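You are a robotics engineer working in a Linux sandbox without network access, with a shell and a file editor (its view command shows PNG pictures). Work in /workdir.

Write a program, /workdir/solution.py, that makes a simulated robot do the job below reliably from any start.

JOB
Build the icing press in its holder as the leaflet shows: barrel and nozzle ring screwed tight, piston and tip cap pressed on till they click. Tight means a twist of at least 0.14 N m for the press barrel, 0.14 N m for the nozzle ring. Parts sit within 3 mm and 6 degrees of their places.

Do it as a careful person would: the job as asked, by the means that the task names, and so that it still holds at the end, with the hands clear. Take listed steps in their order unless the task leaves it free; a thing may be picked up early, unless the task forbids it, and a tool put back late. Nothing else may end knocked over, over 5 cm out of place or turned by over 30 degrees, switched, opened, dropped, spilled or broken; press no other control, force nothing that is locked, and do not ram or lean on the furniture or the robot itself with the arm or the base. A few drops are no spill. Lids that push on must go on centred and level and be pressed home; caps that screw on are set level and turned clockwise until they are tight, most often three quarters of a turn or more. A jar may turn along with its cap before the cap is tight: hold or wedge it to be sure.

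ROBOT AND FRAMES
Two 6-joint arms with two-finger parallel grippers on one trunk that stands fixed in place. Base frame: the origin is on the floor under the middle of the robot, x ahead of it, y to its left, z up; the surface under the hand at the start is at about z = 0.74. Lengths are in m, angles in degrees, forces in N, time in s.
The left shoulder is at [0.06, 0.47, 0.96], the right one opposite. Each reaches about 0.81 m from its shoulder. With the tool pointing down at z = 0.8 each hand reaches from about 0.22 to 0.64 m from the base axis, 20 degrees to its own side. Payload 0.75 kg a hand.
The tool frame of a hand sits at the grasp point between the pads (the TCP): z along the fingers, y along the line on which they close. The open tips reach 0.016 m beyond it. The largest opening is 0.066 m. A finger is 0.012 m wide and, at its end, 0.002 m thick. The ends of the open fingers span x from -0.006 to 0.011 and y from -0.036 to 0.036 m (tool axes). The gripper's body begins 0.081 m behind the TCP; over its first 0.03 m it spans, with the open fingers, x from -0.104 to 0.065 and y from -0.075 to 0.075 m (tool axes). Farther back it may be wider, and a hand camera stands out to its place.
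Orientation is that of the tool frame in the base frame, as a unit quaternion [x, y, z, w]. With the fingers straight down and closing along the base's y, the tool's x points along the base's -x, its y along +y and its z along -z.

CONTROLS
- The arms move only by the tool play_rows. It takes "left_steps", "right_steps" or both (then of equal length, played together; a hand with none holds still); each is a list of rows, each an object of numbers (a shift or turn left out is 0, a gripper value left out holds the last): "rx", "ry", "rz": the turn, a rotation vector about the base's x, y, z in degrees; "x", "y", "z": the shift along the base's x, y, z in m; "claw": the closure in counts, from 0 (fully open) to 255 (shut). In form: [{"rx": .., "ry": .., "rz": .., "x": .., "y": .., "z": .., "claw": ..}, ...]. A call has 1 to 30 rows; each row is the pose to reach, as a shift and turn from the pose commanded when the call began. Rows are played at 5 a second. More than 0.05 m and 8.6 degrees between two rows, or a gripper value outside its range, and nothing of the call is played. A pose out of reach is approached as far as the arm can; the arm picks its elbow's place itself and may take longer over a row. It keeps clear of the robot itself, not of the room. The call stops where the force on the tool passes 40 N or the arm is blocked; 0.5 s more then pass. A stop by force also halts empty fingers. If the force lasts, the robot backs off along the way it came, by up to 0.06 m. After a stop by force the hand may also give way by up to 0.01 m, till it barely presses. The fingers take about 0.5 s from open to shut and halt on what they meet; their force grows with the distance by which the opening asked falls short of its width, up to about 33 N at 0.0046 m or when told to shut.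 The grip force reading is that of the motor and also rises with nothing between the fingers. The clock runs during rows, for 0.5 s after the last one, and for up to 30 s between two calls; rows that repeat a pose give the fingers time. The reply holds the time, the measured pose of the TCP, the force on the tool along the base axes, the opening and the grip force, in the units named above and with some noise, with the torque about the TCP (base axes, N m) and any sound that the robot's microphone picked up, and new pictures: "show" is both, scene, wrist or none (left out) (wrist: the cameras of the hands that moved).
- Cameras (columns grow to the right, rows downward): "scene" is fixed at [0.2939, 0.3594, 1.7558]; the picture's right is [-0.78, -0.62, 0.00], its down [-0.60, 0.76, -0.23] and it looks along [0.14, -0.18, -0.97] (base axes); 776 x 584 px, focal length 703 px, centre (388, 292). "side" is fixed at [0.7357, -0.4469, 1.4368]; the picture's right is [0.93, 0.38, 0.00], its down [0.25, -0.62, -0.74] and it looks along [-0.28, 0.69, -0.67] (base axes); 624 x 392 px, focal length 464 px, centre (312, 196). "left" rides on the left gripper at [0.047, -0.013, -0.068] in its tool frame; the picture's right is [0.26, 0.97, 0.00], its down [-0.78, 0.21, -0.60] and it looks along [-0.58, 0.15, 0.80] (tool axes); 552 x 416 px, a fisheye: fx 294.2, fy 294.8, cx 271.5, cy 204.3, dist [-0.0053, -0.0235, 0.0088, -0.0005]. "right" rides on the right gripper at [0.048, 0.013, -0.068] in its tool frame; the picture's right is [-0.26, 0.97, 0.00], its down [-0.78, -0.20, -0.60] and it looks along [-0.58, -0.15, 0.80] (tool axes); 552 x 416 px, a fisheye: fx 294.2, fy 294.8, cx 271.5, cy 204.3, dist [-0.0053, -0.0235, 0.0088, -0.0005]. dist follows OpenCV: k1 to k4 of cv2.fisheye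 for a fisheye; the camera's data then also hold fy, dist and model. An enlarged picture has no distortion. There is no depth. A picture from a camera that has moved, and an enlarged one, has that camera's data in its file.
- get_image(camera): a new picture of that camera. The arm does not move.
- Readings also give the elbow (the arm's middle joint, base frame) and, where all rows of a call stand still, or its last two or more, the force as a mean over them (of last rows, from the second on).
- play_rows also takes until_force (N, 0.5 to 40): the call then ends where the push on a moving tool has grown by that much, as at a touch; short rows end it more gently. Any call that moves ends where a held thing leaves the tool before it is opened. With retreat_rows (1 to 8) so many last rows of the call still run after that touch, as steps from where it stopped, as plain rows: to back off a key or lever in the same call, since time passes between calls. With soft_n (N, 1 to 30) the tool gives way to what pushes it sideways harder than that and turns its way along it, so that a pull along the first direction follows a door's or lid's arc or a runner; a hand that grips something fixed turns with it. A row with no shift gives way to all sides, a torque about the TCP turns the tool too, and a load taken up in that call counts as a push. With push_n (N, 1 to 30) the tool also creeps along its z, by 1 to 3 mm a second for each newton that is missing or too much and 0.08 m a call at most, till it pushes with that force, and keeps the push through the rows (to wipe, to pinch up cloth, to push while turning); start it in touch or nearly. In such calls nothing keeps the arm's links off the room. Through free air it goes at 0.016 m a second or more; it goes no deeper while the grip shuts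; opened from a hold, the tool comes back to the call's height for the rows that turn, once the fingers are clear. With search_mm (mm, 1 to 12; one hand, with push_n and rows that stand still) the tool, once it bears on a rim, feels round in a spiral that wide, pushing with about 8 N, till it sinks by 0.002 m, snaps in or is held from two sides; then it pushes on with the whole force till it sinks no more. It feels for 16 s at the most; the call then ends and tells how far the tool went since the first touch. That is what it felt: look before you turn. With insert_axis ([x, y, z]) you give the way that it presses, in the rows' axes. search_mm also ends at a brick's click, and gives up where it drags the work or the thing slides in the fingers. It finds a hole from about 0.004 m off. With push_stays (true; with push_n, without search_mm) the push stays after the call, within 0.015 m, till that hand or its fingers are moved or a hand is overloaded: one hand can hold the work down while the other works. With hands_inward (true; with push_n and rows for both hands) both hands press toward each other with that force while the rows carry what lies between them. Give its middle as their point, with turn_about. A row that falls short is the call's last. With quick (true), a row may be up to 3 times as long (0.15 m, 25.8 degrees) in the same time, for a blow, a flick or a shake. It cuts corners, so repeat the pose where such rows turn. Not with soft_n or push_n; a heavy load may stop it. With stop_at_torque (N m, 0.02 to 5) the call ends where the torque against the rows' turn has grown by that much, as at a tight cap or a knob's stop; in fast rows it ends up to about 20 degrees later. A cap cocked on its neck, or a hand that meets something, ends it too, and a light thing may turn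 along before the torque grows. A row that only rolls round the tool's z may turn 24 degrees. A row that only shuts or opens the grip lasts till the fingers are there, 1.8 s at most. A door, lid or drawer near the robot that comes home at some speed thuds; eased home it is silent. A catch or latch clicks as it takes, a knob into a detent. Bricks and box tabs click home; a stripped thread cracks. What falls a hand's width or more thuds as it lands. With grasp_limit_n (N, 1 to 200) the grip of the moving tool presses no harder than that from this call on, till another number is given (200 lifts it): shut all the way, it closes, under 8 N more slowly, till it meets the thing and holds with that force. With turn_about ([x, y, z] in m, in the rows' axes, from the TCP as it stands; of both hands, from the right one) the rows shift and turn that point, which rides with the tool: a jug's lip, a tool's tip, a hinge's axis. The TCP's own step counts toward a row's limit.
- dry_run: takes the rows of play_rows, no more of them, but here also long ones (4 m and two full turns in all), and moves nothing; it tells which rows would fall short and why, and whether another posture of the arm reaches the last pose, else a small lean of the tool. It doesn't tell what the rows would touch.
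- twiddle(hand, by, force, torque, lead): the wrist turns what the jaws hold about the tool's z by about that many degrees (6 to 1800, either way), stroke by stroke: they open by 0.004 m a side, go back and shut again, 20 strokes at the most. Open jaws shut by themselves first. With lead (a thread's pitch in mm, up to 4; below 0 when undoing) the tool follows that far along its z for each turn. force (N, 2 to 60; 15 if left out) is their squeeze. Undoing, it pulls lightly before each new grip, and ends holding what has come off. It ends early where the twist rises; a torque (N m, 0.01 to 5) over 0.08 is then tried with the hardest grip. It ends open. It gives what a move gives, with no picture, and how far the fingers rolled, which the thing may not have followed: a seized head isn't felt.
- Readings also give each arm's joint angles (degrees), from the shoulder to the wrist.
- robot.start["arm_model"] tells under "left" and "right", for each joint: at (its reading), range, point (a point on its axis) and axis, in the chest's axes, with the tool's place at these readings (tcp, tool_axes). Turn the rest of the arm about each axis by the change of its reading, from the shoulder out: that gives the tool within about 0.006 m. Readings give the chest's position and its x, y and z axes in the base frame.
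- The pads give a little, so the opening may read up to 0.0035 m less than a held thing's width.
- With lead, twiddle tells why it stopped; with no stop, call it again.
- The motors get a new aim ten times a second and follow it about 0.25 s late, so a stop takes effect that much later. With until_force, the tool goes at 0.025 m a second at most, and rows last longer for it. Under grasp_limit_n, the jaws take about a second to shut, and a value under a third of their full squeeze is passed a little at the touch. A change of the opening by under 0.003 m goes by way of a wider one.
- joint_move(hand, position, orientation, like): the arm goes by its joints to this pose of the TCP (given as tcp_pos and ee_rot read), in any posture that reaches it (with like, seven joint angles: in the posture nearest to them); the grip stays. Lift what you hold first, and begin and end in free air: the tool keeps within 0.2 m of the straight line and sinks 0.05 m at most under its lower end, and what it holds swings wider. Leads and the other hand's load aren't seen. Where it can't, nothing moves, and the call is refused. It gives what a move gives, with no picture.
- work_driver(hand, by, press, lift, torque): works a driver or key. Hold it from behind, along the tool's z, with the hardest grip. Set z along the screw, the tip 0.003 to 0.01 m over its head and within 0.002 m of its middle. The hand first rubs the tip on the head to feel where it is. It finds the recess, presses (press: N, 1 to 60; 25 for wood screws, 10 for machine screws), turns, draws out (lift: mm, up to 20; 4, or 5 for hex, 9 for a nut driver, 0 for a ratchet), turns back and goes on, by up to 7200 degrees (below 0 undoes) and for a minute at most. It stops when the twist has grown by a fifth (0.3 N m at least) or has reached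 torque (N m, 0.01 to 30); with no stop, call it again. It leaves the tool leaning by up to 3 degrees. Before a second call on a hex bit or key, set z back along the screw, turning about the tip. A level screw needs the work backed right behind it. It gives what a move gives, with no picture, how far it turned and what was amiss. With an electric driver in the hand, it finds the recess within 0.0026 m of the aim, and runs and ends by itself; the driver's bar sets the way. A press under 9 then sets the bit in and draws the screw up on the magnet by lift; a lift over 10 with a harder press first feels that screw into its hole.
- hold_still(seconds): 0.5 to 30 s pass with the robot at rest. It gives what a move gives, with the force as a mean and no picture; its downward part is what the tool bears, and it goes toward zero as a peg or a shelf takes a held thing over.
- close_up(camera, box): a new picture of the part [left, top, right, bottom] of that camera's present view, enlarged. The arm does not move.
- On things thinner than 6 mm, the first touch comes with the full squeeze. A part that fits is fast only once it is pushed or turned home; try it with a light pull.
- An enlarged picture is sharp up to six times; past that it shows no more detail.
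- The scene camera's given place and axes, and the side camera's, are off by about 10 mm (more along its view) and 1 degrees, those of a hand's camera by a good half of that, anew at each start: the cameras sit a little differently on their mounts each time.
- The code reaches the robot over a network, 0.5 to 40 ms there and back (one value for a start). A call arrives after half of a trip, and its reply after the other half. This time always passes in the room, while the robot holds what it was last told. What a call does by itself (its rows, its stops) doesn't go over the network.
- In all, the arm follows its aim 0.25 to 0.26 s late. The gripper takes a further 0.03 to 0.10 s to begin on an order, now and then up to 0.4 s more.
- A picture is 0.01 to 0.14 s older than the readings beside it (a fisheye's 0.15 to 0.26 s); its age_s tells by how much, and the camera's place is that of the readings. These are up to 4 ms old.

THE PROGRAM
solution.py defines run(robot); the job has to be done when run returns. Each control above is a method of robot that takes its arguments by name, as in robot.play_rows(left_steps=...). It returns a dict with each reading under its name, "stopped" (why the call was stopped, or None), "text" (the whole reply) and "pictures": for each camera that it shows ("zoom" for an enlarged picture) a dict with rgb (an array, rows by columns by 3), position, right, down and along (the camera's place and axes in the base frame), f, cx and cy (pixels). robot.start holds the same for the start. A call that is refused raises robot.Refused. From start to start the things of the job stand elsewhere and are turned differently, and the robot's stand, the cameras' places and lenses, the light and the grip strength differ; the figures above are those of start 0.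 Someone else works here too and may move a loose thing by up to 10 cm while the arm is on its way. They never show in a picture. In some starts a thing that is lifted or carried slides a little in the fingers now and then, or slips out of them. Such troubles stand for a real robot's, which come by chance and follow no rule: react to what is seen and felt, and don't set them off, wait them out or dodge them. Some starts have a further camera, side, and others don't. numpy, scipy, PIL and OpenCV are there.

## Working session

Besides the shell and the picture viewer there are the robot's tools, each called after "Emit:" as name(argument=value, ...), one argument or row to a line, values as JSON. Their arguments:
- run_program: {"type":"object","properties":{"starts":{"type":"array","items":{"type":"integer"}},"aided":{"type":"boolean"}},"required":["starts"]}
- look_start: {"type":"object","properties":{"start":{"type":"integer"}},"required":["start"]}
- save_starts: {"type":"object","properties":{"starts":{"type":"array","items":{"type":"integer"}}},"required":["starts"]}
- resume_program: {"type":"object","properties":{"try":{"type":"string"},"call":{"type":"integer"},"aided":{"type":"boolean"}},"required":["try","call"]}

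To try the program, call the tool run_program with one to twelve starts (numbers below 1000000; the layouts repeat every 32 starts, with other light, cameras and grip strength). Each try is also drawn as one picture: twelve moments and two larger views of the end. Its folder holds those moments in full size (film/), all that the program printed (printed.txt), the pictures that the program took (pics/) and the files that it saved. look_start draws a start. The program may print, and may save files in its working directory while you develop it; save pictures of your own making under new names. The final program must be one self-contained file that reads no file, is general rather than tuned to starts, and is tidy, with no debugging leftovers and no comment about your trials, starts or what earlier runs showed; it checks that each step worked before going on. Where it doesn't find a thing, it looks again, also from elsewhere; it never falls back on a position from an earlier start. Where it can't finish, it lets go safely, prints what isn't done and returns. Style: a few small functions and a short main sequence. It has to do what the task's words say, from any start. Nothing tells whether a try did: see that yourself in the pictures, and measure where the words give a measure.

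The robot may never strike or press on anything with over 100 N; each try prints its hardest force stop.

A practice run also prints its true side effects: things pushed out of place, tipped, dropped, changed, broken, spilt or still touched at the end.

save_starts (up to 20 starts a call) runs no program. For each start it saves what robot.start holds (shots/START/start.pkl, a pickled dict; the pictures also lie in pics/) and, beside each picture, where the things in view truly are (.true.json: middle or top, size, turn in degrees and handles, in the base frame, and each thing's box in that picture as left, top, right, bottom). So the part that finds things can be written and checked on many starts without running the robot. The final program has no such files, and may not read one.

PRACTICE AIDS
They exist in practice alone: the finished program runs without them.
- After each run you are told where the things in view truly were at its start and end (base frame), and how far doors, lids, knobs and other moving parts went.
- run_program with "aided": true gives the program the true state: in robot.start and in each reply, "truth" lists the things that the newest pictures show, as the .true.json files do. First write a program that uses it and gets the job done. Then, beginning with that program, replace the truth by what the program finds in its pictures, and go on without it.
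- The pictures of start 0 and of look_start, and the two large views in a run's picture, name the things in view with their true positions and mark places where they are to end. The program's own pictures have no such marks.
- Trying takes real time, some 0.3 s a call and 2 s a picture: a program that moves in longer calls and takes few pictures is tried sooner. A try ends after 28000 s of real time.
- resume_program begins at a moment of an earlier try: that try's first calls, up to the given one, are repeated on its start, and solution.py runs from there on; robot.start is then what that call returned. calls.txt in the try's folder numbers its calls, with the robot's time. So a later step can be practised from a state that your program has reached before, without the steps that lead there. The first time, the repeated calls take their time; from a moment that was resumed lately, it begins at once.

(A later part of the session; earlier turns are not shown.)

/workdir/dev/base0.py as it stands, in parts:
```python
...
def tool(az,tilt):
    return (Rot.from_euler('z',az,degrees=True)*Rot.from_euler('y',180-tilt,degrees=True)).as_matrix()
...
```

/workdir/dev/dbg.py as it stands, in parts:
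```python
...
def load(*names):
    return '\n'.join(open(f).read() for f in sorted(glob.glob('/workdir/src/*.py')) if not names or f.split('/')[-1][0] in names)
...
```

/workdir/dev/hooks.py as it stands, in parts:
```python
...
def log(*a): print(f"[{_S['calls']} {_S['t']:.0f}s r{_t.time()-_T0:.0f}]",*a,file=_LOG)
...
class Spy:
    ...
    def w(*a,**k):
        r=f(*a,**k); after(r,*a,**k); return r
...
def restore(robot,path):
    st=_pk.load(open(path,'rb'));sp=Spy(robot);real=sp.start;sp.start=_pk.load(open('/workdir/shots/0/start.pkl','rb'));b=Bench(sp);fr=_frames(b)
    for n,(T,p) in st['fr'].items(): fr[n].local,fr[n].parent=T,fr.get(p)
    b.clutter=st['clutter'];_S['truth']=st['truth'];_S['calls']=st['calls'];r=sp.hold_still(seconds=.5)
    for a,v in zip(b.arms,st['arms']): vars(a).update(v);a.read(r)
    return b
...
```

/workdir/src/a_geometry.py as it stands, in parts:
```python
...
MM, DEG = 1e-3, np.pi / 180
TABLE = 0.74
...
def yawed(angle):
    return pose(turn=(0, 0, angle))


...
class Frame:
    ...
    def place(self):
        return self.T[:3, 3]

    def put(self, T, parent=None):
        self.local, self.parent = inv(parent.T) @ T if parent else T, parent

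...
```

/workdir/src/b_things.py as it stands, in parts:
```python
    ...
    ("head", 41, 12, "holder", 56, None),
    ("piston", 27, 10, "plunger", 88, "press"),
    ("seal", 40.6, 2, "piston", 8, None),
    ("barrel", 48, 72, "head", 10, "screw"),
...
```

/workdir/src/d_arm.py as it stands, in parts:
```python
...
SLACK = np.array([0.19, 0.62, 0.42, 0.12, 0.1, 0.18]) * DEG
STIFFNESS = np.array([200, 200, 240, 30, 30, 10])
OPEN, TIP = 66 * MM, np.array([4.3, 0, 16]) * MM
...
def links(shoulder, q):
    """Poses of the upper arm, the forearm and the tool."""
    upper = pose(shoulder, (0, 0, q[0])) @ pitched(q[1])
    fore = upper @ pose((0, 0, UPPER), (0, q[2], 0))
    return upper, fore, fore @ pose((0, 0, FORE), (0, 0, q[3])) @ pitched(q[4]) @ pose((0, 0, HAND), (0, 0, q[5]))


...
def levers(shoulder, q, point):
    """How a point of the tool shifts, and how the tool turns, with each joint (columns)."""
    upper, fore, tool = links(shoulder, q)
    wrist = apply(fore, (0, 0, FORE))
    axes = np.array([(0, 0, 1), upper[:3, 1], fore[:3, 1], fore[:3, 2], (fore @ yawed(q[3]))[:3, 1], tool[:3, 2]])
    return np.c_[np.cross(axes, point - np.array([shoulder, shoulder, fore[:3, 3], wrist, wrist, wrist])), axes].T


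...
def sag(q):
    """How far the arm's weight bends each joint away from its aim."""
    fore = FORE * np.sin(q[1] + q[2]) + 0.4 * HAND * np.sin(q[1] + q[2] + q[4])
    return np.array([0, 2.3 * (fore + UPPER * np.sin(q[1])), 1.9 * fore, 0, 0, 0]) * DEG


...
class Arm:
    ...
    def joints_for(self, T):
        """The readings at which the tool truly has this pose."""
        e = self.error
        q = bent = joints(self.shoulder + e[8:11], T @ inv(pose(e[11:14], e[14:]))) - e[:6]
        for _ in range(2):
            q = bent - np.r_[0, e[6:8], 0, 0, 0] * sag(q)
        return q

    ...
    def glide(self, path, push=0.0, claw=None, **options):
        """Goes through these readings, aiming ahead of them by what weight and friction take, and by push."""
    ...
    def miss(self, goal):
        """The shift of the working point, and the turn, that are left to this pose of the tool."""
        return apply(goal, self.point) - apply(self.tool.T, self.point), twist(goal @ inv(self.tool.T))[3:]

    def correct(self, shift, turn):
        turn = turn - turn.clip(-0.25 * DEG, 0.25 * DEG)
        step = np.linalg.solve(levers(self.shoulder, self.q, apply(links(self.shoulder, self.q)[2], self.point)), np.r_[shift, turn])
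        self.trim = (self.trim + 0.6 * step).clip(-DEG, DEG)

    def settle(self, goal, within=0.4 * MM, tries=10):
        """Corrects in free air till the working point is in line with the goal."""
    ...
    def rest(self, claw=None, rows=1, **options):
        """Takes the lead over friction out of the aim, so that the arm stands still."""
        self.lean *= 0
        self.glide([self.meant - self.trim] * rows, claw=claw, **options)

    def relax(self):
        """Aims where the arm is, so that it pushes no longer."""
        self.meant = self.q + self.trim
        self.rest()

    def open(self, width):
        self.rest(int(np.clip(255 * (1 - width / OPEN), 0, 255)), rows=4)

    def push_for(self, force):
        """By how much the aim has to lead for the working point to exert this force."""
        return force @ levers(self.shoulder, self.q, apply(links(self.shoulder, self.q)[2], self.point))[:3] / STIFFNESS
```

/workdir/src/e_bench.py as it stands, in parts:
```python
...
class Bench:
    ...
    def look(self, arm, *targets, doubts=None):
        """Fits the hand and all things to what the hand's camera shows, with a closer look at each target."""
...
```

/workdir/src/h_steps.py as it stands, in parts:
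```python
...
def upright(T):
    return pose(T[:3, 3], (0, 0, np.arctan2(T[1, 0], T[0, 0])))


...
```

```bash
cd /workdir; cat dev/reach.py; python dev/reach.py | head -40; wc -l runs/*/plays.txt; cat dev/dbg.py dev/mont.py
```

```text
import json,glob,pickle,numpy as np
np.set_printoptions(precision=3,suppress=True)
for s in range(32):
    th={}
    for f in glob.glob(f'shots/{s}/pics/*.true.json'):
        for t in json.load(open(f))['things']: th[t['name']]=t
    d=pickle.load(open(f'shots/{s}/start.pkl','rb'))
    m=d['arm_model']; c=np.array(d['chest position'])
    L=np.array(m['left']['point'][1])+c; R=np.array(m['right']['point'][1])+c
    P=np.array(m['left']['point'])
    lens=[np.linalg.norm(P[3]-P[1]),np.linalg.norm(P[5]-P[3]),np.linalg.norm(m['left']['tcp']-P[5])]
    o=''
    for n in ['press holder','plunger','winged press head','piston','piston seal','press barrel','star nozzle','nozzle ring','tip cap']:
        p=np.array(th[n]['centre'])
        o+=f" {n.split()[-1][:4]} {np.linalg.norm((p-L)[:2])*100:.0f}/{np.linalg.norm((p-R)[:2])*100:.0f}"
    print(s,L,np.array(lens) if s<2 else '',th['press holder']['foot_top_z'][0],o)
0 [0.06 0.47 0.96] [0.306 0.3   0.2  ] 0.74  hold 34/72 plun 52/70 head 55/89 pist 42/87 seal 46/80 barr 64/81 nozz 69/76 ring 38/96 cap 72/50
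1 [0.06 0.47 0.96] [0.306 0.3   0.2  ] 0.74  hold 59/66 plun 36/94 head 58/43 pist 43/80 seal 80/69 barr 43/66 nozz 58/53 ring 44/90 cap 63/83
2 [0.06 0.47 0.96]  0.74  hold 58/60 plun 63/89 head 57/45 pist 43/85 seal 74/66 barr 61/76 nozz 74/56 ring 39/76 cap 94/55
3 [0.06 0.47 0.96]  0.74  hold 45/71 plun 40/110 head 53/52 pist 36/83 seal 62/71 barr 69/67 nozz 78/60 ring 46/95 cap 72/49
4 [0.06 0.47 0.96]  0.74  hold 57/49 plun 50/76 head 82/49 pist 45/66 seal 58/63 barr 42/75 nozz 71/64 ring 61/72 cap 53/70
5 [0.06 0.47 0.96]  0.74  hold 53/83 plun 33/89 head 64/58 pist 53/97 seal 64/74 barr 36/70 nozz 76/66 ring 33/104 cap 69/46
6 [0.06 0.47 0.96]  0.74  hold 53/70 plun 76/70 head 66/47 pist 45/97 seal 81/56 barr 46/86 nozz 69/61 ring 54/101 cap 64/77
7 [0.06 0.47 0.96]  0.74  hold 52/72 plun 57/55 head 79/42 pist 52/89 seal 69/53 barr 36/73 nozz 45/63 ring 67/76 cap 88/61
8 [0.06 0.47 0.96]  0.74  hold 63/72 plun 41/94 head 79/57 pist 38/76 seal 92/71 barr 54/84 nozz 55/59 ring 45/88 cap 69/65
9 [0.06 0.47 0.96]  0.74  hold 63/69 plun 49/89 head 67/47 pist 54/83 seal 46/73 barr 41/95 nozz 76/65 ring 39/68 cap 84/45
10 [0.06 0.47 0.96]  0.74  hold 62/63 plun 58/50 head 50/56 pist 41/73 seal 89/49 barr 69/46 nozz 74/69 ring 64/78 cap 55/75
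11 [0.06 0.47 0.96]  0.74  hold 49/71 plun 66/80 head 84/45 pist 55/92 seal 73/50 barr 66/57 nozz 74/67 ring 36/87 cap 58/50
12 [0.06 0.47 0.96]  0.74  hold 47/68 plun 37/106 head 66/45 pist 25/80 seal 48/93 barr 44/101 nozz 67/81 ring 59/86 cap 83/65
13 [0.06 0.47 0.96]  0.74  hold 56/66 plun 51/100 head 66/53 pist 68/74 seal 79/65 barr 60/84 nozz 69/40 ring 45/75 cap 72/57
14 [0.06 0.47 0.96]  0.74  hold 43/72 plun 27/79 head 57/61 pist 62/87 seal 50/90 barr 44/98 nozz 77/60 ring 36/95 cap 51/79
15 [0.06 0.47 0.96]  0.74  hold 58/78 plun 62/60 head 33/76 pist 38/84 seal 51/64 barr 40/94 nozz 56/49 ring 57/95 cap 74/64
16 [0.06 0.47 0.96]  0.74  hold 68/69 plun 56/78 head 88/46 pist 45/86 seal 89/57 barr 48/59 nozz 52/64 ring 67/50 cap 76/52
17 [0.06 0.47 0.96]  0.74  hold 50/71 plun 38/103 head 61/48 pist 36/87 seal 64/75 barr 61/85 nozz 67/63 ring 54/99 cap 71/59
18 [0.06 0.47 0.96]  0.74  hold 50/84 plun 41/108 head 68/53 pist 23/94 seal 34/76 barr 66/75 nozz 84/65 ring 52/69 cap 43/67
19 [0.06 0.47 0.96]  0.74  hold 62/62 plun 39/83 head 90/46 pist 53/79 seal 68/44 barr 56/53 nozz 74/48 ring 44/65 cap 76/58
20 [0.06 0.47 0.96]  0.74  hold 54/83 plun 49/65 head 51/53 pist 46/93 seal 34/83 barr 53/97 nozz 86/63 ring 38/93 cap 63/71
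21 [0.06 0.47 0.96]  0.74  hold 55/70 plun 71/59 head 63/48 pist 41/97 seal 46/85 barr 37/86 nozz 65/73 ring 43/65 cap 64/54
22 [0.06 0.47 0.96]  0.74  hold 58/66 plun 51/78 head 41/69 pist 49/87 seal 71/47 barr 32/83 nozz 75/62 ring 38/103 cap 62/77
23 [0.06 0.47 0.96]  0.74  hold 64/78 plun 57/88 head 77/47 pist 41/63 seal 53/49 barr 57/67 nozz 67/62 ring 48/78 cap 49/63
24 [0.06 0.47 0.96]  0.74  hold 54/69 plun 40/89 head 74/51 pist 48/86 seal 83/59 barr 57/92 nozz 84/46 ring 31/80 cap 66/78
25 [0.06 0.47 0.96]  0.74  hold 44/100 plun 48/57 head 60/60 pist 53/70 seal 63/73 barr 40/80 nozz 72/58 ring 53/85 cap 42/72
26 [0.06 0.47 0.96]  0.74  hold 63/70 plun 74/61 head 73/43 pist 54/54 seal 89/36 barr 51/88 nozz 87/52 ring 42/80 cap 80/49
27 [0.06 0.47 0.96]  0.74  hold 47/72 plun 64/75 head 67/62 pist 35/82 seal 82/54 barr 57/92 nozz 52/53 ring 28/89 cap 58/53
28 [0.06 0.47 0.96]  0.74  hold 55/79 plun 45/101 head 65/57 pist 32/107 seal 39/80 barr 29/86 nozz 38/90 ring 48/94 cap 49/59
29 [0.06 0.47 0.96]  0.74  hold 48/65 plun 44/100 head 88/68 pist 32/82 seal 71/53 barr 62/81 nozz 63/56 ring 52/92 cap 85/52
30 [0.06 0.47 0.96]  0.74  hold 50/68 plun 26/83 head 58/44 pist 37/79 seal 64/76 barr 46/86 nozz 75/50 ring 41/96 cap 65/69
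31 [0.06 0.47 0.96]  0.74  hold 59/71 plun 48/80 head 45/64 pist 56/88 seal 65/79 barr 60/47 nozz 56/57 ring 31/84 cap 82/62
   42 runs/013_start0/plays.txt
  140 runs/014_start5/plays.txt
  166 runs/015_start14/plays.txt
    3 runs/016_start14/plays.txt
   36 runs/017_start14/plays.txt
  387 total
import glob,pickle,json,sys,time
sys.path.insert(0,'/workdir/dev')
from mont import mont
def load(*names):
    return '\n'.join(open(f).read() for f in sorted(glob.glob('/workdir/src/*.py')) if not names or f.split('/')[-1][0] in names)
NAMES={'press holder':'holder','plunger':'plunger','winged press head':'head','piston':'piston','piston seal':'seal','press barrel':'barrel','star nozzle':'nozzle','nozzle ring':'ring','tip cap':'cap'}
DRAW='''
np.set_printoptions(precision=2,suppress=True,linewidth=200)
def mmdeg(T): return twist(T)/np.r_[[MM]*3,[DEG]*3]
def draw(view,bodies,others=(),crop=None,size=500,gain=1.0):
    tr=[Trace(view,b,[*bodies,*others]) for b in bodies]; tr=[t.measure(1.2*MM) for t in tr if len(t.points)>3]
    o,k=np.zeros(2),size/view.size.max()
    px=[t.pixels for t in tr if crop and t.body in crop]
    if px:
        px=np.vstack(px); w=np.ptp(px,axis=0).max()*1.15+10; o=(px.min(0)+px.max(0))/2-w/2; k=size/w
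    im=cv2.warpAffine(view.rgb,np.array([[k,0,-k*o[0]],[0,k,-k*o[1]]]),(size,size),flags=cv2.INTER_CUBIC)
    im=np.ascontiguousarray((im*gain).clip(0,255).astype(np.uint8))
    for t in tr:
        g,b=t.misfit(.2*MM)
        for u,ok in zip(t.pixels,b>.5): cv2.circle(im,tuple(np.rint((u-o)*k*16).astype(int).tolist()),14,(0,255,0) if ok else (255,0,255),-1,cv2.LINE_AA,4)
    return im
def true_pose(t): return pose([*t['centre'][:2],t['foot_top_z'][0]],(0,0,t['yaw']*DEG))
'''
import sys
from PIL import Image
def mont(files,out,cols,w=None):
    ims=[Image.open(f).convert('RGB') if isinstance(f,str) else Image.fromarray(f) for f in files]
    if w: ims=[im.resize((w,int(im.height*w/im.width)),Image.LANCZOS) for im in ims]
    W=max(i.width for i in ims);H=max(i.height for i in ims)
    M=Image.new('RGB',(W*cols,H*((len(ims)+cols-1)//cols)))
    for i,im in enumerate(ims): M.paste(im,(W*(i%cols),H*(i//cols)))
    M.save(out); print(M.size)
if __name__=='__main__':
    mont(sys.argv[4:],sys.argv[1],int(sys.argv[2]),int(sys.argv[3]))
```

```bash
cd /workdir && cat > dev/k3.py <<'E'
from dbg import *
exec(load('a','b','c','d'))
np.set_printoptions(precision=2,suppress=True,linewidth=200)
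D=np.vstack([np.loadtxt(f) for f in sys.argv[1:]])
aim,q,W=D[:,2:8]*DEG,D[:,8:14]*DEG,D[:,14:20]
sh=np.zeros(3)
tau=np.array([-w@levers(sh,p,links(sh,p)[2][:3,3]) for p,w in zip(q,W)])
lead=aim-q+np.array([sag(p) for p in q])
for j in range(6):
    A=np.c_[lead[:,j],np.ones(len(q))];c=np.linalg.lstsq(A,tau[:,j],rcond=None)[0]
    print(j,c,'res',np.std(tau[:,j]-A@c).round(3),'sd',tau[:,j].std().round(3),'lead range',lead[:,j].min()/DEG,lead[:,j].max()/DEG)
E
head -2 runs/013_start0/plays.txt runs/017_start14/plays.txt; for f in runs/01[4-7]*/plays.txt; do echo $f; python dev/k3.py $f; done; cat runs/012_start28/log.txt | tail -30
```

```text
==> runs/013_start0/plays.txt <==
4 0 -34.597 30.901 71.579 0.092 76.021 0.0 -34.364 31.239 72.659 0.015 76.085 0.0 -2.0 1.4 -1.3 0.0 0.04 0.0 66.0 0.0 431.4 216.2 949.7
5 0 -34.157 30.901 71.579 0.15 76.321 0.18 -34.353 31.213 72.718 0.02 76.166 0.0 -2.7 2.0 -1.0 -0.05 -0.02 0.05 66.0 0.1 431.0 216.6 949.6

==> runs/017_start14/plays.txt <==
365 0 -41.889 26.738 75.243 -0.268 77.348 3.991 -41.971 27.537 76.193 -0.187 77.611 4.0 -0.7 -0.2 -1.4 0.04 0.02 0.0 47.5 18.4 377.486 178.418 961.47
366 0 -41.976 27.303 75.037 -0.446 77.357 3.964 -41.972 27.661 76.103 -0.187 77.307 4.0 -3.0 2.7 -1.4 0.01 -0.01 -0.03 47.5 18.7 378.579 177.41 960.996
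runs/014_start5/plays.txt
0 [10.15  0.04] res 0.312 sd 0.314 lead range -0.36999999999999605 0.4689999999999988
1 [18.49  0.04] res 0.451 sd 0.481 lead range -1.0867463852732848 1.1949588387655494
2 [54.41 -0.13] res 0.538 sd 0.743 lead range -1.0311346035868711 1.6742466088609471
3 [-4.97  0.01] res 0.108 sd 0.11 lead range -0.5249999999999999 0.6910000000000054
4 [-4.76  0.01] res 0.48 sd 0.48 lead range -1.330999999999991 0.4269999999999938
5 [2.46 0.  ] res 0.028 sd 0.03 lead range -0.6880000000000001 0.636
runs/015_start14/plays.txt
0 [13.17 -0.  ] res 0.231 sd 0.238 lead range -0.2730000000000008 0.6160000000000037
1 [103.16   0.28] res 1.173 sd 1.629 lead range -1.0066130003751739 1.134146288194852
2 [96.77  0.39] res 0.824 sd 1.25 lead range -1.1275539828002334 1.1549492180265721
3 [12.76  0.03] res 0.128 sd 0.129 lead range -0.17099999999999996 0.27899999999999997
4 [10.78  0.03] res 0.351 sd 0.354 lead range -0.5590000000000059 0.7499999999999915
5 [ 4.15 -0.  ] res 0.026 sd 0.032 lead range -0.557 0.5359999999999999
runs/016_start14/plays.txt
0 [-35.14  -0.28] res 0.037 sd 0.139 lead range -0.4199999999999993 0.10299999999999868
1 [168.03   3.78] res 0.425 sd 16.666 lead range -6.3831476029527945 5.969105349627053
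2 [186.48   2.21] res 0.951 sd 9.39 lead range -2.888297790078333 3.4860502164997573
3 [54.87 -0.14] res 0.324 sd 0.778 lead range -1.7119999999999997 0.08099999999999997
4 [91.49  1.36] res 0.34 sd 0.943 lead range 0.5039999999999839 1.8500000000000025
5 [33.64  0.02] res 0.136 sd 0.351 lead range -0.8260000000000002 0.5239999999999998
runs/017_start14/plays.txt
0 [27.89 -0.09] res 0.231 sd 0.241 lead range -0.22099999999999642 0.4810000000000057
1 [46.88 -0.09] res 0.824 sd 0.936 lead range -0.8827825421987415 0.944815814535765
2 [92.31 -0.21] res 0.485 sd 0.743 lead range -0.5216136285093037 0.7337322687617227
3 [10.84  0.03] res 0.117 sd 0.118 lead range -0.25900000000000006 0.08800000000000006
4 [9.46 0.09] res 0.33 sd 0.331 lead range -0.34399999999999387 0.49900000000000966
5 [ 6.56 -0.02] res 0.031 sd 0.035 lead range -0.24599999999999964 0.3369999999999994
[226 258s r366] look23 l w26.7 piston 0.78/361 [0.9 -0.6 129.4 0.2 0.2] inhand [-0.8 -0.1 25.6 12.2 0.1] TRUE [1.0 -1.0] z129 tilt0 | plunger 0.00/0 [0.1 -0.2 23.1 0.5 -1.1] TRUE [0.0 -1.0] z24 tilt0 
[232 263s r371] lowered 10.8 [0.9, 0.0, 8.2]
[232 263s r371] CHECKPOINT piston
[233 263s r372] press 3 [-0.5 0.5 0.0] [-1.5 0.3 3.6] [np.float64(-0.04), np.float64(0.01), np.float64(-0.02)] [-0.0 -0.8 -0.2 0.1 -0.1 -0.1]
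[234 264s r374] press 6 [0.0 1.0 -0.2] [2.3 -1.8 8.2] [np.float64(-0.03), np.float64(0.08), np.float64(-0.01)] [0.0 -0.2 -0.3 0.2 0.6 0.1]
[235 265s r375] press 9 [-0.3 1.4 -0.3] [1.7 -1.2 9.4] [np.float64(-0.05), np.float64(0.04), np.float64(-0.02)] [-0.0 0.2 0.1 0.5 0.4 -0.2]
[236 266s r376] press 12 [-0.0 1.4 -0.6] [2.1 -2.0 14.5] [np.float64(-0.03), np.float64(0.09), np.float64(0.0)] [0.1 0.7 0.2 0.5 1.0 0.1]
[237 266s r378] press 15 [-0.7 2.0 -0.7] [1.9 -2.7 16.3] [np.float64(-0.06), np.float64(0.09), np.float64(0.02)] [-0.0 1.2 0.6 0.8 0.7 0.0]
[238 267s r379] press 18 [-2.0 2.9 -1.3] [0.4 -0.8 18.9] [np.float64(-0.09), np.float64(0.01), np.float64(0.06)] [0.1 1.6 0.9 0.8 0.7 -0.1]
[239 268s r380] REPLY {'heard': 'snap'}
[239 268s r380] press 21 [-3.7 6.3 -9.6] [2.9 -2.2 18.0] [np.float64(-0.11), np.float64(-0.06), np.float64(0.02)] [0.0 1.5 0.6 0.6 1.2 -0.0]
[248 273s r390] look24 l w42.9 piston 0.70/330 [1.1 0.4 115.5 -0.3 1.2] TRUE [1.0 0.0] z113 tilt0 
[248 273s r391] PLAN seal left tilt 12 [-37.7 43.2 96.2 15.5 45.3 -125.2] None
[254 285s r401] look25 l w56.8 seal 0.93/292 [-126.4 90.3 -0.0 0.0 -0.0] TRUE [-126.0 91.0] z0 tilt0 
[258 288s r405] look26 l w56.8 seal 0.91/292 [-126.2 90.4 -0.0 0.0 -0.0] TRUE [-126.0 91.0] z0 tilt0 
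[272 297s r417] look27 l w38.6 seal 0.93/266 [-126.1 90.8 32.4 0.1 -0.5] inhand [6.1 0.1 17.8 -11.7 -0.3] TRUE [-126.0 91.0] z32 tilt0 
[278 310s r437] look28 l w38.6 seal 0.93/342 [-1.2 0.5 158.4 0.8 -0.0] inhand [6.1 0.1 17.8 -11.7 -0.3] TRUE [-2.0 -1.0] z159 tilt1 | piston 0.80/345 [1.3 2.0 113.1 0.2 -0.1] TRUE [1.0 0.0] z113 tilt0 
[284 313s r443] look29 l w38.6 seal 0.94/379 [-1.1 0.2 143.0 0.3 0.1] inhand [6.1 0.1 17.7 -11.7 -0.3] TRUE [0.0 -1.0] z143 tilt0 | piston 0.77/300 [0.1 0.8 113.5 -0.0 -0.9] TRUE [1.0 0.0] z113 tilt0 
[305 329s r465] lowered 0.5 [1.9, 0.1, 7.5]
[305 329s r465] CHECKPOINT seal
[313 334s r473] look30 l w56.5 seal 0.88/202 [0.6 0.3 122.3 0.1 0.3] TRUE [1.0 0.0] z122 tilt0 
[313 334s r473] PLAN barrel left tilt -12 [-25.1 24.3 111.7 -0.3 54.2 -3.1] None
[319 346s r484] look31 l w64.7 barrel 0.80/384 [-195.4 175.5 -0.0 -0.0 -0.0] TRUE [-194.0 176.0] z0 tilt0 
[323 349s r488] look32 l w64.7 barrel 0.84/424 [-195.5 176.2 -0.0 0.0 -0.0] TRUE [-194.0 176.0] z0 tilt0 
[336 358s r499] look33 l w47.3 barrel 0.87/376 [-196.1 176.2 30.9 -0.2 -0.2] inhand [-11.7 0.5 87.4 11.9 -0.4] TRUE [-195.0 176.0] z31 tilt0 
[342 372s r526] look34 l w47.3 barrel 0.84/459 [-0.1 5.4 154.1 0.6 -0.8] inhand [-12.0 0.4 87.5 12.0 -0.3] TRUE [0.0 4.0] z154 tilt1 | head 0.87/132 [1.0 0.5 55.9 -0.6 0.5] TRUE [1.0 0.0] z56 tilt0 
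[349 377s r536] look35 l w47.3 barrel 0.85/470 [1.4 -0.1 141.9 -0.0 0.0] inhand [-11.9 0.4 87.4 12.0 -0.3] TRUE [0.0 -1.0] z142 tilt0 | head 0.73/48 [0.7 0.6 55.9 -0.5 0.6] TRUE [1.0 0.0] z56 tilt0 
[401 414s r602] lowered 5.2 [0.9, 1.0, 8.3]
[401 414s r602] CHECKPOINT barrel
[404 415s r610] look36 l w47.3 barrel 0.85/348 [0.5 -0.1 71.9 0.7 -0.1] inhand [-13.2 1.7 86.8 12.9 -1.2] TRUE [1.0 -1.0] z72 tilt0 
```

```bash
cd /workdir && sed -i 's/STIFFNESS = np.array(\[200, 200, 240, 30, 30, 10\])/STIFFNESS = np.array([200, 200, 240, 55, 80, 30])/' src/d_arm.py && sed -i 's/"plunger", 88, "press"/"plunger", 89, "press"/; s/"piston", 8, None/"piston", 9, None/' src/b_things.py && cat > dev/x4.py <<'E'
def run(robot):
    b=restore(robot,'/workdir/runs/012_start28/ck401.pkl');a=b.arms[0];a.meant=a.q;th=b.things['barrel']
    b.look(a,th)
    a.point=th.local[:3,3];H=upright(th.T)
    def tru():
        b.robot.get_image(camera='left');t=_S['truth'];log('TRUTH',[(n,t[n]['centre'],t[n]['foot_top_z'][0],t[n]['yaw'],t[n]['tilt']) for n in('holder','head','barrel')])
    log(_S['truth']['barrel'])
    for stroke in range(4):
        for k,ang in enumerate(np.arange(0 if stroke==0 else 120,-121,-8)):
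            g=H@yawed(ang*DEG)@inv(th.local);g[2,3]=a.tool.place[2]
            a.glide([a.joints_for(g)],a.push_for(np.array([0,0,-5])))
            s,t=a.miss(g);a.correct(s*[1,1,0],t*[1,1,0])
            log(ang,s/MM,t/DEG,f'z{(th.place[2]-TABLE)/MM:.1f}',a.force,a.torque*100,f'{a.q[5]/DEG:.0f}')
            if k%10==0: tru()
            if abs(a.torque[2])>1.2: tru();return
        tru()
        th.put(th.T,b.things['head']);hold=inv(th.T)@a.tool.T;a.relax();a.open(.064);z=a.tool.place[2]
        for ang in np.arange(-120,121,20):
            g=H@yawed(ang*DEG)@hold;g[2,3]=z;a.settle(g,2*MM,2)
        b.look(a,th);H[:3,3]=th.place;g=H@yawed(120*DEG)@hold;a.settle(g,.7*MM);a.rest(255,rows=3);th.put(H@yawed(120*DEG),a.tool)
E
./mk dev/x4.py
```

```text
(no output)
```

Emit:
resume_program(
  try="012_start28",
  call=401,
  aided=true,
)

```text
start 28: the program ran to its end; ended at 724 s after 266 calls; force stops 0; side effects: press barrel is still touched; picture: runs/018_start28/film.png
truly, at the start (base frame, m): press holder middle [0.521, 0.17, 0.774], turned -106.0 degrees; plunger middle [0.504, 0.432, 0.789], turned 81.0 degrees; winged press head middle [0.444, -0.052, 0.75], turned -102.0 degrees; piston seal middle [0.395, 0.261, 0.744], turned -149.0 degrees; star nozzle middle [0.422, 0.355, 0.76], turned -111.0 degrees; piston middle [0.366, 0.555, 0.75], turned -83.0 degrees; press barrel middle [0.327, 0.346, 0.793], turned 143.0 degrees; nozzle ring middle [0.529, 0.349, 0.749], turned 130.0 degrees; tip cap middle [0.33, 0.058, 0.75], turned -146.0 degrees
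truly, at the end (base frame, m): press holder middle [0.504, 0.168, 0.774], turned -116.0 degrees; plunger middle [0.504, 0.168, 0.813], turned 78.0 degrees; winged press head middle [0.503, 0.167, 0.806], turned -116.0 degrees; piston seal middle [0.504, 0.168, 0.866], turned 48.0 degrees; star nozzle middle [0.422, 0.355, 0.76], turned -111.0 degrees; piston middle [0.504, 0.168, 0.863], turned 64.0 degrees; press barrel middle [0.503, 0.167, 0.864], turned 163.0 degrees; nozzle ring middle [0.529, 0.349, 0.749], turned 130.0 degrees; tip cap middle [0.33, 0.058, 0.75], turned -146.0 degrees; press leaflet middle [0.774, 0.215, 0.873], turned -106.0 degrees; cake tin middle [0.57, -0.31, 0.777], turned -90.0 degrees
```

```bash
cd /workdir && cut -c1-200 runs/018_start28/log.txt | head -75
```

```text
[405 416s r401] look1 l w47.3 barrel 0.87/348 [0.5 -0.2 71.9 0.8 -0.1] inhand [-13.3 1.8 86.8 13.0 -1.3] TRUE [1.0 -1.0] z72 tilt0 
[405 416s r401] {'name': 'press barrel', 'centre': [0.522, 0.169, 0.865], 'size': [0.054, 0.054, 0.106], 'yaw': -76.0, 'tilt': 0, 'foot_top_z': [0.812, 0.918]}
[406 417s r403] 0 [0.0 0.2 0.2] [0.2 -0.0 -0.0] z71.9 [4.1 -3.2 4.7] [-8.0 -1.0 -3.0] -148
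[407 417s r404] TRUTH [('holder', [0.521, 0.17, 0.774], 0.74, -106.0, 0), ('head', [0.521, 0.169, 0.806], 0.796, -106.0, 0), ('barrel', [0.521, 0.169, 0.865], 0.812, -76.0, 0)]
[408 418s r406] -8 [0.3 0.1 0.2] [0.1 -0.1 -0.3] z71.7 [-2.7 1.3 5.5] [0.0 1.0 4.0] -139
[409 419s r407] -16 [0.4 0.0 0.2] [0.1 -0.0 -0.4] z71.4 [-2.0 1.5 6.1] [-3.0 -2.0 9.0] -130
[410 420s r409] -24 [-0.0 0.4 -0.4] [0.2 -0.0 -0.1] z71.8 [-2.6 1.9 7.0] [-1.0 3.0 6.0] -121
[411 421s r411] -32 [0.1 0.5 -0.0] [0.3 0.0 -0.1] z71.8 [-1.9 0.1 5.7] [1.0 -10.0 6.0] -113
[412 423s r413] -40 [-0.0 0.8 0.2] [0.3 0.0 -0.2] z71.6 [-2.8 1.4 5.5] [-4.0 -4.0 0.0] -105
[413 423s r414] -48 [0.2 0.8 0.0] [0.3 0.3 -0.3] z71.5 [-3.9 1.6 7.0] [-10.0 7.0 5.0] -97
[414 425s r416] -56 [0.3 0.5 -0.3] [0.3 0.3 -0.3] z71.7 [-2.8 1.0 5.1] [-9.0 6.0 8.0] -89
[415 426s r418] -64 [0.4 0.5 0.2] [0.2 0.0 -0.2] z71.5 [-4.3 1.6 6.0] [-9.0 5.0 7.0] -82
[416 427s r420] -72 [0.3 0.7 0.0] [0.4 -0.1 -0.1] z71.5 [-4.7 1.9 4.6] [-5.0 -1.0 7.0] -74
[417 428s r422] -80 [0.5 0.5 0.0] [0.4 -0.1 0.0] z71.5 [-4.2 0.4 5.7] [-4.0 4.0 11.0] -67
[418 428s r423] TRUTH [('holder', [0.521, 0.17, 0.774], 0.74, -106.0, 0), ('head', [0.521, 0.169, 0.806], 0.796, -106.0, 0), ('barrel', [0.521, 0.169, 0.864], 0.811, -155.0, 0)]
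[419 429s r425] -88 [0.2 0.1 0.1] [0.3 -0.1 -0.1] z71.4 [-4.5 0.7 6.2] [0.0 3.0 10.0] -60
[420 430s r428] -96 [-0.3 0.1 0.0] [0.1 0.2 -0.2] z71.3 [-3.5 1.4 5.7] [-17.0 7.0 8.0] -53
[421 431s r430] -104 [-0.2 0.1 0.2] [0.2 0.2 -0.2] z71.1 [-4.0 1.1 5.3] [-13.0 -3.0 7.0] -46
[422 432s r432] -112 [0.1 0.2 -0.0] [0.3 -0.1 0.1] z71.1 [-5.5 0.3 6.1] [-6.0 -1.0 5.0] -39
[423 434s r436] -120 [8.0 -3.5 3.3] [-0.5 -1.2 0.2] z67.8 [3.9 -2.6 16.2] [-3.0 8.0 4.0] -31
[424 434s r437] TRUTH [('holder', [0.521, 0.17, 0.774], 0.74, -106.0, 0), ('head', [0.521, 0.17, 0.806], 0.794, -106.0, 4), ('barrel', [0.517, 0.171, 0.864], 0.81, 165.0, 4)]
[451 473s r473] look2 l w64.1 barrel 0.33/354 [-7.9 3.4 67.2 1.5 -2.1] TRUE [1.0 0.0] z71 tilt0 bar0.3
[457 479s r481] 120 [-0.5 0.1 0.3] [0.0 -0.0 -0.1] z66.9 [-1.9 0.8 2.1] [1.0 -8.0 0.0] 80
[458 479s r482] TRUTH [('holder', [0.521, 0.17, 0.774], 0.74, -106.0, 0), ('head', [0.521, 0.171, 0.807], 0.795, -106.0, 4), ('barrel', [0.517, 0.172, 0.865], 0.81, 165.0, 4)]
[459 480s r484] 112 [-1.6 0.4 0.7] [0.2 0.5 -0.4] z66.3 [4.5 -4.3 4.7] [4.0 -4.0 6.0] 87
[460 481s r486] 104 [-1.5 0.1 0.0] [-0.1 0.0 -0.2] z66.2 [4.6 -3.0 3.2] [-2.0 -15.0 7.0] 95
[461 482s r488] 96 [-1.3 -0.2 0.3] [0.1 0.2 -0.5] z66.0 [6.8 -4.9 3.7] [-1.0 -22.0 10.0] 102
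[462 483s r490] 88 [-1.3 -0.6 -0.1] [0.1 0.4 -0.4] z66.0 [7.4 -5.9 2.7] [0.0 -13.0 8.0] 110
[463 484s r492] 80 [-1.4 -0.3 0.1] [0.1 0.6 -0.6] z65.9 [8.5 -5.0 3.8] [2.0 -4.0 7.0] 117
[464 485s r494] 72 [-0.1 -0.3 -0.1] [0.3 0.3 -0.7] z65.9 [7.5 -5.2 3.9] [6.0 -14.0 8.0] 126
[465 486s r496] 64 [-0.3 -0.3 0.2] [0.0 0.2 -0.7] z65.7 [8.4 -4.4 2.8] [-3.0 -10.0 6.0] 134
[466 487s r498] 56 [0.1 -0.5 0.1] [0.1 0.4 -0.7] z65.5 [7.0 -4.3 4.3] [12.0 -6.0 9.0] 143
[467 488s r500] 48 [0.5 -0.5 -0.0] [-0.0 0.0 -0.4] z65.5 [7.0 -4.2 3.0] [15.0 -6.0 12.0] 153
[468 489s r502] 40 [0.2 -0.6 0.3] [-0.2 0.1 -0.6] z65.2 [7.9 -4.1 3.0] [16.0 -17.0 10.0] 162
[469 489s r503] TRUTH [('holder', [0.521, 0.17, 0.775], 0.74, -106.0, 1), ('head', [0.52, 0.171, 0.807], 0.795, -106.0, 6), ('barrel', [0.514, 0.173, 0.865], 0.809, 85.0, 6)]
[470 490s r505] 32 [0.2 0.4 0.7] [0.6 -0.4 -5.0] z64.5 [7.6 -3.5 3.4] [35.0 -6.0 4.0] 167
[472 500s r521] 24 [5.6 -3.2 1.6] [-2.3 0.3 9.8] z62.9 [1.2 -0.3 -0.7] [5.0 1.0 -4.0] -168
[473 501s r524] 16 [3.5 2.8 2.1] [0.6 -0.7 0.3] z60.9 [-3.8 2.2 5.3] [9.0 10.0 5.0] -167
[474 502s r525] 8 [1.9 4.8 0.3] [0.5 -0.2 0.2] z60.5 [-4.1 0.3 5.3] [0.0 12.0 7.0] -157
[475 503s r527] 0 [1.9 5.6 -0.1] [0.7 -0.3 0.7] z60.5 [-3.0 -0.2 4.8] [2.0 6.0 7.0] -147
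[476 504s r529] -8 [2.2 6.0 0.1] [0.6 -0.3 0.7] z60.3 [-3.6 -0.2 3.9] [-5.0 -5.0 5.0] -138
[477 504s r531] -16 [2.3 5.8 -0.3] [0.6 -0.2 0.9] z60.6 [-2.9 -2.4 4.5] [-7.0 -8.0 9.0] -128
[478 505s r533] -24 [2.6 5.6 -0.2] [0.7 -0.0 1.2] z60.7 [-3.5 -1.9 3.5] [-11.0 -17.0 4.0] -119
[479 506s r535] -32 [2.6 4.7 -0.3] [0.4 -0.1 1.2] z61.0 [-3.7 -2.7 2.6] [-15.0 -12.0 6.0] -111
[480 507s r537] -40 [2.7 4.3 -0.2] [0.4 -0.1 1.3] z61.1 [-2.7 -3.1 3.6] [-6.0 0.0 7.0] -103
[481 507s r538] TRUTH [('holder', [0.51, 0.167, 0.774], 0.74, -113.0, 0), ('head', [0.51, 0.171, 0.807], 0.795, -113.0, 1), ('barrel', [0.51, 0.172, 0.866], 0.812, 5.0, 1)]
[482 508s r540] -48 [2.8 4.2 -0.4] [0.3 -0.2 0.9] z61.5 [-3.5 -2.5 2.3] [-26.0 -9.0 10.0] -95
[483 509s r542] -56 [3.1 4.1 -0.0] [0.2 -0.3 1.2] z61.5 [-4.4 -2.1 3.4] [-15.0 -2.0 9.0] -88
[484 510s r544] -64 [2.8 4.1 -0.1] [0.4 -0.3 1.1] z61.5 [-4.8 -1.3 4.3] [-12.0 -4.0 10.0] -80
[485 511s r547] -72 [2.9 4.0 -0.2] [0.5 -0.4 1.1] z61.7 [-4.5 -1.9 5.3] [-9.0 3.0 10.0] -72
[486 512s r549] -80 [2.4 4.1 -0.0] [0.4 -0.5 1.0] z61.7 [-5.9 -1.9 5.1] [-23.0 4.0 10.0] -66
[487 513s r551] -88 [2.5 3.6 0.3] [0.2 -0.1 1.0] z61.3 [-5.4 -1.6 4.8] [-34.0 2.0 11.0] -58
[488 514s r553] -96 [2.5 4.0 -0.1] [0.5 -0.2 1.3] z61.4 [-4.7 -2.6 4.7] [-27.0 -7.0 12.0] -51
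[489 516s r555] -104 [2.5 4.0 0.0] [0.2 -0.3 1.4] z61.3 [-1.9 -4.3 8.8] [-17.0 18.0 13.0] -44
[490 517s r557] -112 [2.7 4.1 0.2] [0.4 -0.2 1.3] z61.1 [-6.0 -1.5 4.8] [-19.0 4.0 14.0] -37
[491 518s r559] -120 [3.2 3.9 0.3] [0.2 -0.5 1.4] z60.7 [-5.1 -2.2 6.0] [-33.0 -1.0 12.0] -30
[492 518s r560] TRUTH [('holder', [0.51, 0.168, 0.774], 0.74, -113.0, 0), ('head', [0.511, 0.171, 0.807], 0.795, -113.0, 1), ('barrel', [0.512, 0.172, 0.865], 0.811, -75.0, 1)]
[493 518s r561] TRUTH [('holder', [0.51, 0.168, 0.774], 0.74, -113.0, 0), ('head', [0.511, 0.171, 0.807], 0.795, -113.0, 1), ('barrel', [0.512, 0.172, 0.865], 0.811, -75.0, 1)]
[519 554s r595] look3 l w63.8 barrel 0.37/360 [-10.5 -0.0 59.2 1.6 0.8] TRUE [0.0 2.0] z71 tilt0 hol0.3 hea0.3 sea0.4 bar0.4
[531 564s r605] 120 [-0.3 0.5 0.4] [0.1 -0.1 -0.1] z58.9 [-2.7 2.2 4.9] [0.0 -2.0 1.0] 80
[532 564s r606] TRUTH [('holder', [0.51, 0.168, 0.774], 0.74, -113.0, 0), ('head', [0.51, 0.17, 0.806], 0.796, -113.0, 1), ('barrel', [0.509, 0.17, 0.864], 0.811, -76.0, 1)]
[533 565s r608] 112 [-1.2 0.2 0.1] [-0.1 0.2 -0.4] z58.8 [3.3 -1.2 2.6] [-3.0 -13.0 10.0] 86
[534 566s r610] 104 [-0.9 0.0 0.3] [-0.1 0.1 -0.4] z58.5 [4.6 -3.8 5.4] [2.0 -10.0 9.0] 94
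[535 567s r612] 96 [-0.8 -0.5 0.0] [-0.2 0.1 -0.4] z58.4 [4.0 -2.4 4.3] [-8.0 -3.0 6.0] 101
[536 568s r614] 88 [-1.1 -0.7 -0.1] [-0.1 0.5 -0.6] z58.4 [3.0 -2.0 5.7] [13.0 -11.0 5.0] 109
[537 569s r616] 80 [-0.4 -0.8 0.2] [-0.0 0.3 -0.4] z58.2 [4.2 -1.1 3.8] [-10.0 -27.0 8.0] 117
[538 570s r618] 72 [-0.3 -1.3 -0.1] [-0.2 0.1 -0.6] z58.3 [3.1 -2.4 5.4] [13.0 -6.0 6.0] 125
[539 571s r621] 64 [0.1 -1.5 0.1] [-0.1 0.1 -0.5] z58.1 [2.0 -0.5 3.3] [-6.0 -20.0 3.0] 134
[540 572s r622] 56 [0.5 -1.9 0.4] [-0.4 -0.3 -0.4] z57.8 [3.2 -1.2 5.5] [22.0 -3.0 8.0] 143
[541 573s r624] 48 [-0.3 -1.6 0.2] [-0.3 -0.1 -0.8] z57.6 [2.1 -0.2 6.8] [29.0 1.0 5.0] 152
[542 574s r626] 40 [-0.7 -1.8 0.2] [-0.7 -0.2 -0.9] z57.4 [2.4 0.4 5.7] [24.0 -1.0 7.0] 161
[543 574s r627] TRUTH [('holder', [0.51, 0.168, 0.774], 0.74, -113.0, 0), ('head', [0.51, 0.169, 0.806], 0.795, -113.0, 1), ('barrel', [0.508, 0.169, 0.864], 0.81, -155.0, 1)]
[544 574s r628] 32 [-0.5 0.1 0.6] [0.3 -0.4 -4.1] z56.9 [3.1 0.0 5.0] [35.0 -11.0 7.0] 168
[546 585s r645] 24 [-0.9 -5.8 2.7] [-2.5 0.9 10.1] z54.3 [1.4 0.4 0.1] [8.0 -9.0 -6.0] -168
[547 586s r646] 16 [-1.3 0.4 2.0] [0.1 0.1 0.2] z52.2 [0.3 1.5 7.2] [20.0 -13.0 1.0] -168
```

```bash
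cd /workdir && grep -E "TRUTH|REPLY|look" runs/018_start28/log.txt | cut -c1-220 | tail -14; grep -v -E "TRUTH|look" runs/018_start28/log.txt | tail -12; ls runs/018_start28 runs/018_start28/film; cat runs/018_start28/printed.txt | tail -5
```

```text
[493 518s r561] TRUTH [('holder', [0.51, 0.168, 0.774], 0.74, -113.0, 0), ('head', [0.511, 0.171, 0.807], 0.795, -113.0, 1), ('barrel', [0.512, 0.172, 0.865], 0.811, -75.0, 1)]
[519 554s r595] look3 l w63.8 barrel 0.37/360 [-10.5 -0.0 59.2 1.6 0.8] TRUE [0.0 2.0] z71 tilt0 hol0.3 hea0.3 sea0.4 bar0.4
[532 564s r606] TRUTH [('holder', [0.51, 0.168, 0.774], 0.74, -113.0, 0), ('head', [0.51, 0.17, 0.806], 0.796, -113.0, 1), ('barrel', [0.509, 0.17, 0.864], 0.811, -76.0, 1)]
[543 574s r627] TRUTH [('holder', [0.51, 0.168, 0.774], 0.74, -113.0, 0), ('head', [0.51, 0.169, 0.806], 0.795, -113.0, 1), ('barrel', [0.508, 0.169, 0.864], 0.81, -155.0, 1)]
[555 592s r663] TRUTH [('holder', [0.508, 0.168, 0.774], 0.74, -114.0, 0), ('head', [0.507, 0.167, 0.807], 0.795, -114.0, 2), ('barrel', [0.505, 0.169, 0.866], 0.811, 125.0, 2)]
[566 603s r687] TRUTH [('holder', [0.508, 0.168, 0.774], 0.74, -114.0, 0), ('head', [0.508, 0.17, 0.806], 0.795, -114.0, 2), ('barrel', [0.506, 0.171, 0.864], 0.81, 45.0, 2)]
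[567 603s r688] TRUTH [('holder', [0.508, 0.168, 0.774], 0.74, -114.0, 0), ('head', [0.508, 0.17, 0.806], 0.795, -114.0, 2), ('barrel', [0.506, 0.171, 0.864], 0.81, 45.0, 2)]
[593 638s r721] look4 l w63.8 barrel 0.29/350 [-11.8 0.1 50.3 1.7 -0.6] TRUE [0.0 0.0] z71 tilt0 hol0.4 hea0.4 sea0.2 bar0.3
[599 643s r728] TRUTH [('holder', [0.508, 0.168, 0.774], 0.74, -114.0, 0), ('head', [0.507, 0.169, 0.806], 0.795, -114.0, 2), ('barrel', [0.505, 0.169, 0.864], 0.81, 45.0, 2)]
[610 653s r752] TRUTH [('holder', [0.507, 0.168, 0.774], 0.74, -114.0, 0), ('head', [0.507, 0.168, 0.806], 0.795, -114.0, 3), ('barrel', [0.504, 0.169, 0.864], 0.809, -35.0, 3)]
[622 672s r791] TRUTH [('holder', [0.505, 0.167, 0.774], 0.74, -115.0, 0), ('head', [0.503, 0.167, 0.808], 0.795, -115.0, 3), ('barrel', [0.501, 0.17, 0.867], 0.812, -115.0, 3)]
[633 682s r818] TRUTH [('holder', [0.504, 0.168, 0.774], 0.74, -116.0, 0), ('head', [0.503, 0.169, 0.807], 0.795, -116.0, 3), ('barrel', [0.501, 0.17, 0.865], 0.81, 164.0, 3)]
[634 682s r818] TRUTH [('holder', [0.504, 0.168, 0.774], 0.74, -116.0, 0), ('head', [0.503, 0.169, 0.807], 0.795, -116.0, 3), ('barrel', [0.501, 0.17, 0.865], 0.81, 164.0, 3)]
[659 717s r850] look5 l w63.8 barrel 0.31/368 [-14.5 -1.9 45.4 1.4 -0.3] TRUE [-1.0 -1.0] z71 tilt0 hol0.3 hea0.3 pis0.3 sea0.2 bar0.3
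[620 671s r788] -32 [-0.3 0.9 0.2] [0.4 0.4 -0.4] z47.1 [3.0 -0.7 0.4] [-2.0 -53.0 10.0] -112
[621 672s r790] -40 [0.1 1.2 -0.4] [0.5 0.3 -0.5] z47.4 [3.7 0.2 0.4] [-9.0 -56.0 13.0] -104
[623 672s r793] -48 [0.1 1.4 0.1] [0.1 0.1 -0.4] z47.3 [3.9 -1.3 0.3] [-11.0 -49.0 15.0] -96
[624 673s r795] -56 [0.8 1.3 -0.1] [0.1 0.2 -0.4] z47.4 [4.0 -0.6 0.8] [-22.0 -49.0 17.0] -88
[625 674s r797] -64 [1.1 1.8 0.4] [0.2 -0.0 -0.1] z46.9 [2.5 -1.3 -0.2] [-13.0 -34.0 14.0] -80
[626 675s r799] -72 [1.7 2.1 0.0] [0.4 -0.1 -0.2] z46.9 [1.7 -1.1 -0.6] [-24.0 -41.0 13.0] -73
[627 676s r802] -80 [2.4 2.0 -0.4] [0.6 -0.3 -0.2] z47.2 [0.0 -0.9 0.4] [-21.0 -30.0 11.0] -66
[628 678s r804] -88 [2.0 1.3 0.4] [-0.0 -0.2 0.0] z46.7 [-0.8 0.4 1.3] [-12.0 -25.0 15.0] -59
[629 679s r808] -96 [2.7 1.2 0.2] [0.0 -0.2 0.2] z46.5 [-2.5 1.5 1.6] [-2.0 -12.0 11.0] -51
[630 680s r811] -104 [3.8 1.7 0.7] [-0.1 -0.8 0.1] z45.7 [-5.2 0.9 3.1] [11.0 -1.0 8.0] -44
[631 681s r814] -112 [2.9 1.4 0.3] [-0.1 -0.3 0.5] z45.3 [-7.0 0.8 4.3] [18.0 13.0 9.0] -37
[632 682s r817] -120 [3.0 1.4 0.7] [-0.0 -0.6 0.5] z44.6 [-5.2 0.5 5.7] [19.0 -2.0 10.0] -30
runs/018_start28:
calls.txt
dbg
film
film.png
log.txt
pics
plays.txt
printed.txt
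solution.py

runs/018_start28/film:
00_0s.png
01_35s.png
02_75s.png
03_104s.png
04_132s.png
05_186s.png
06_233s.png
07_321s.png
08_405s.png
09_501s.png
10_684s.png
11_724s.png
```

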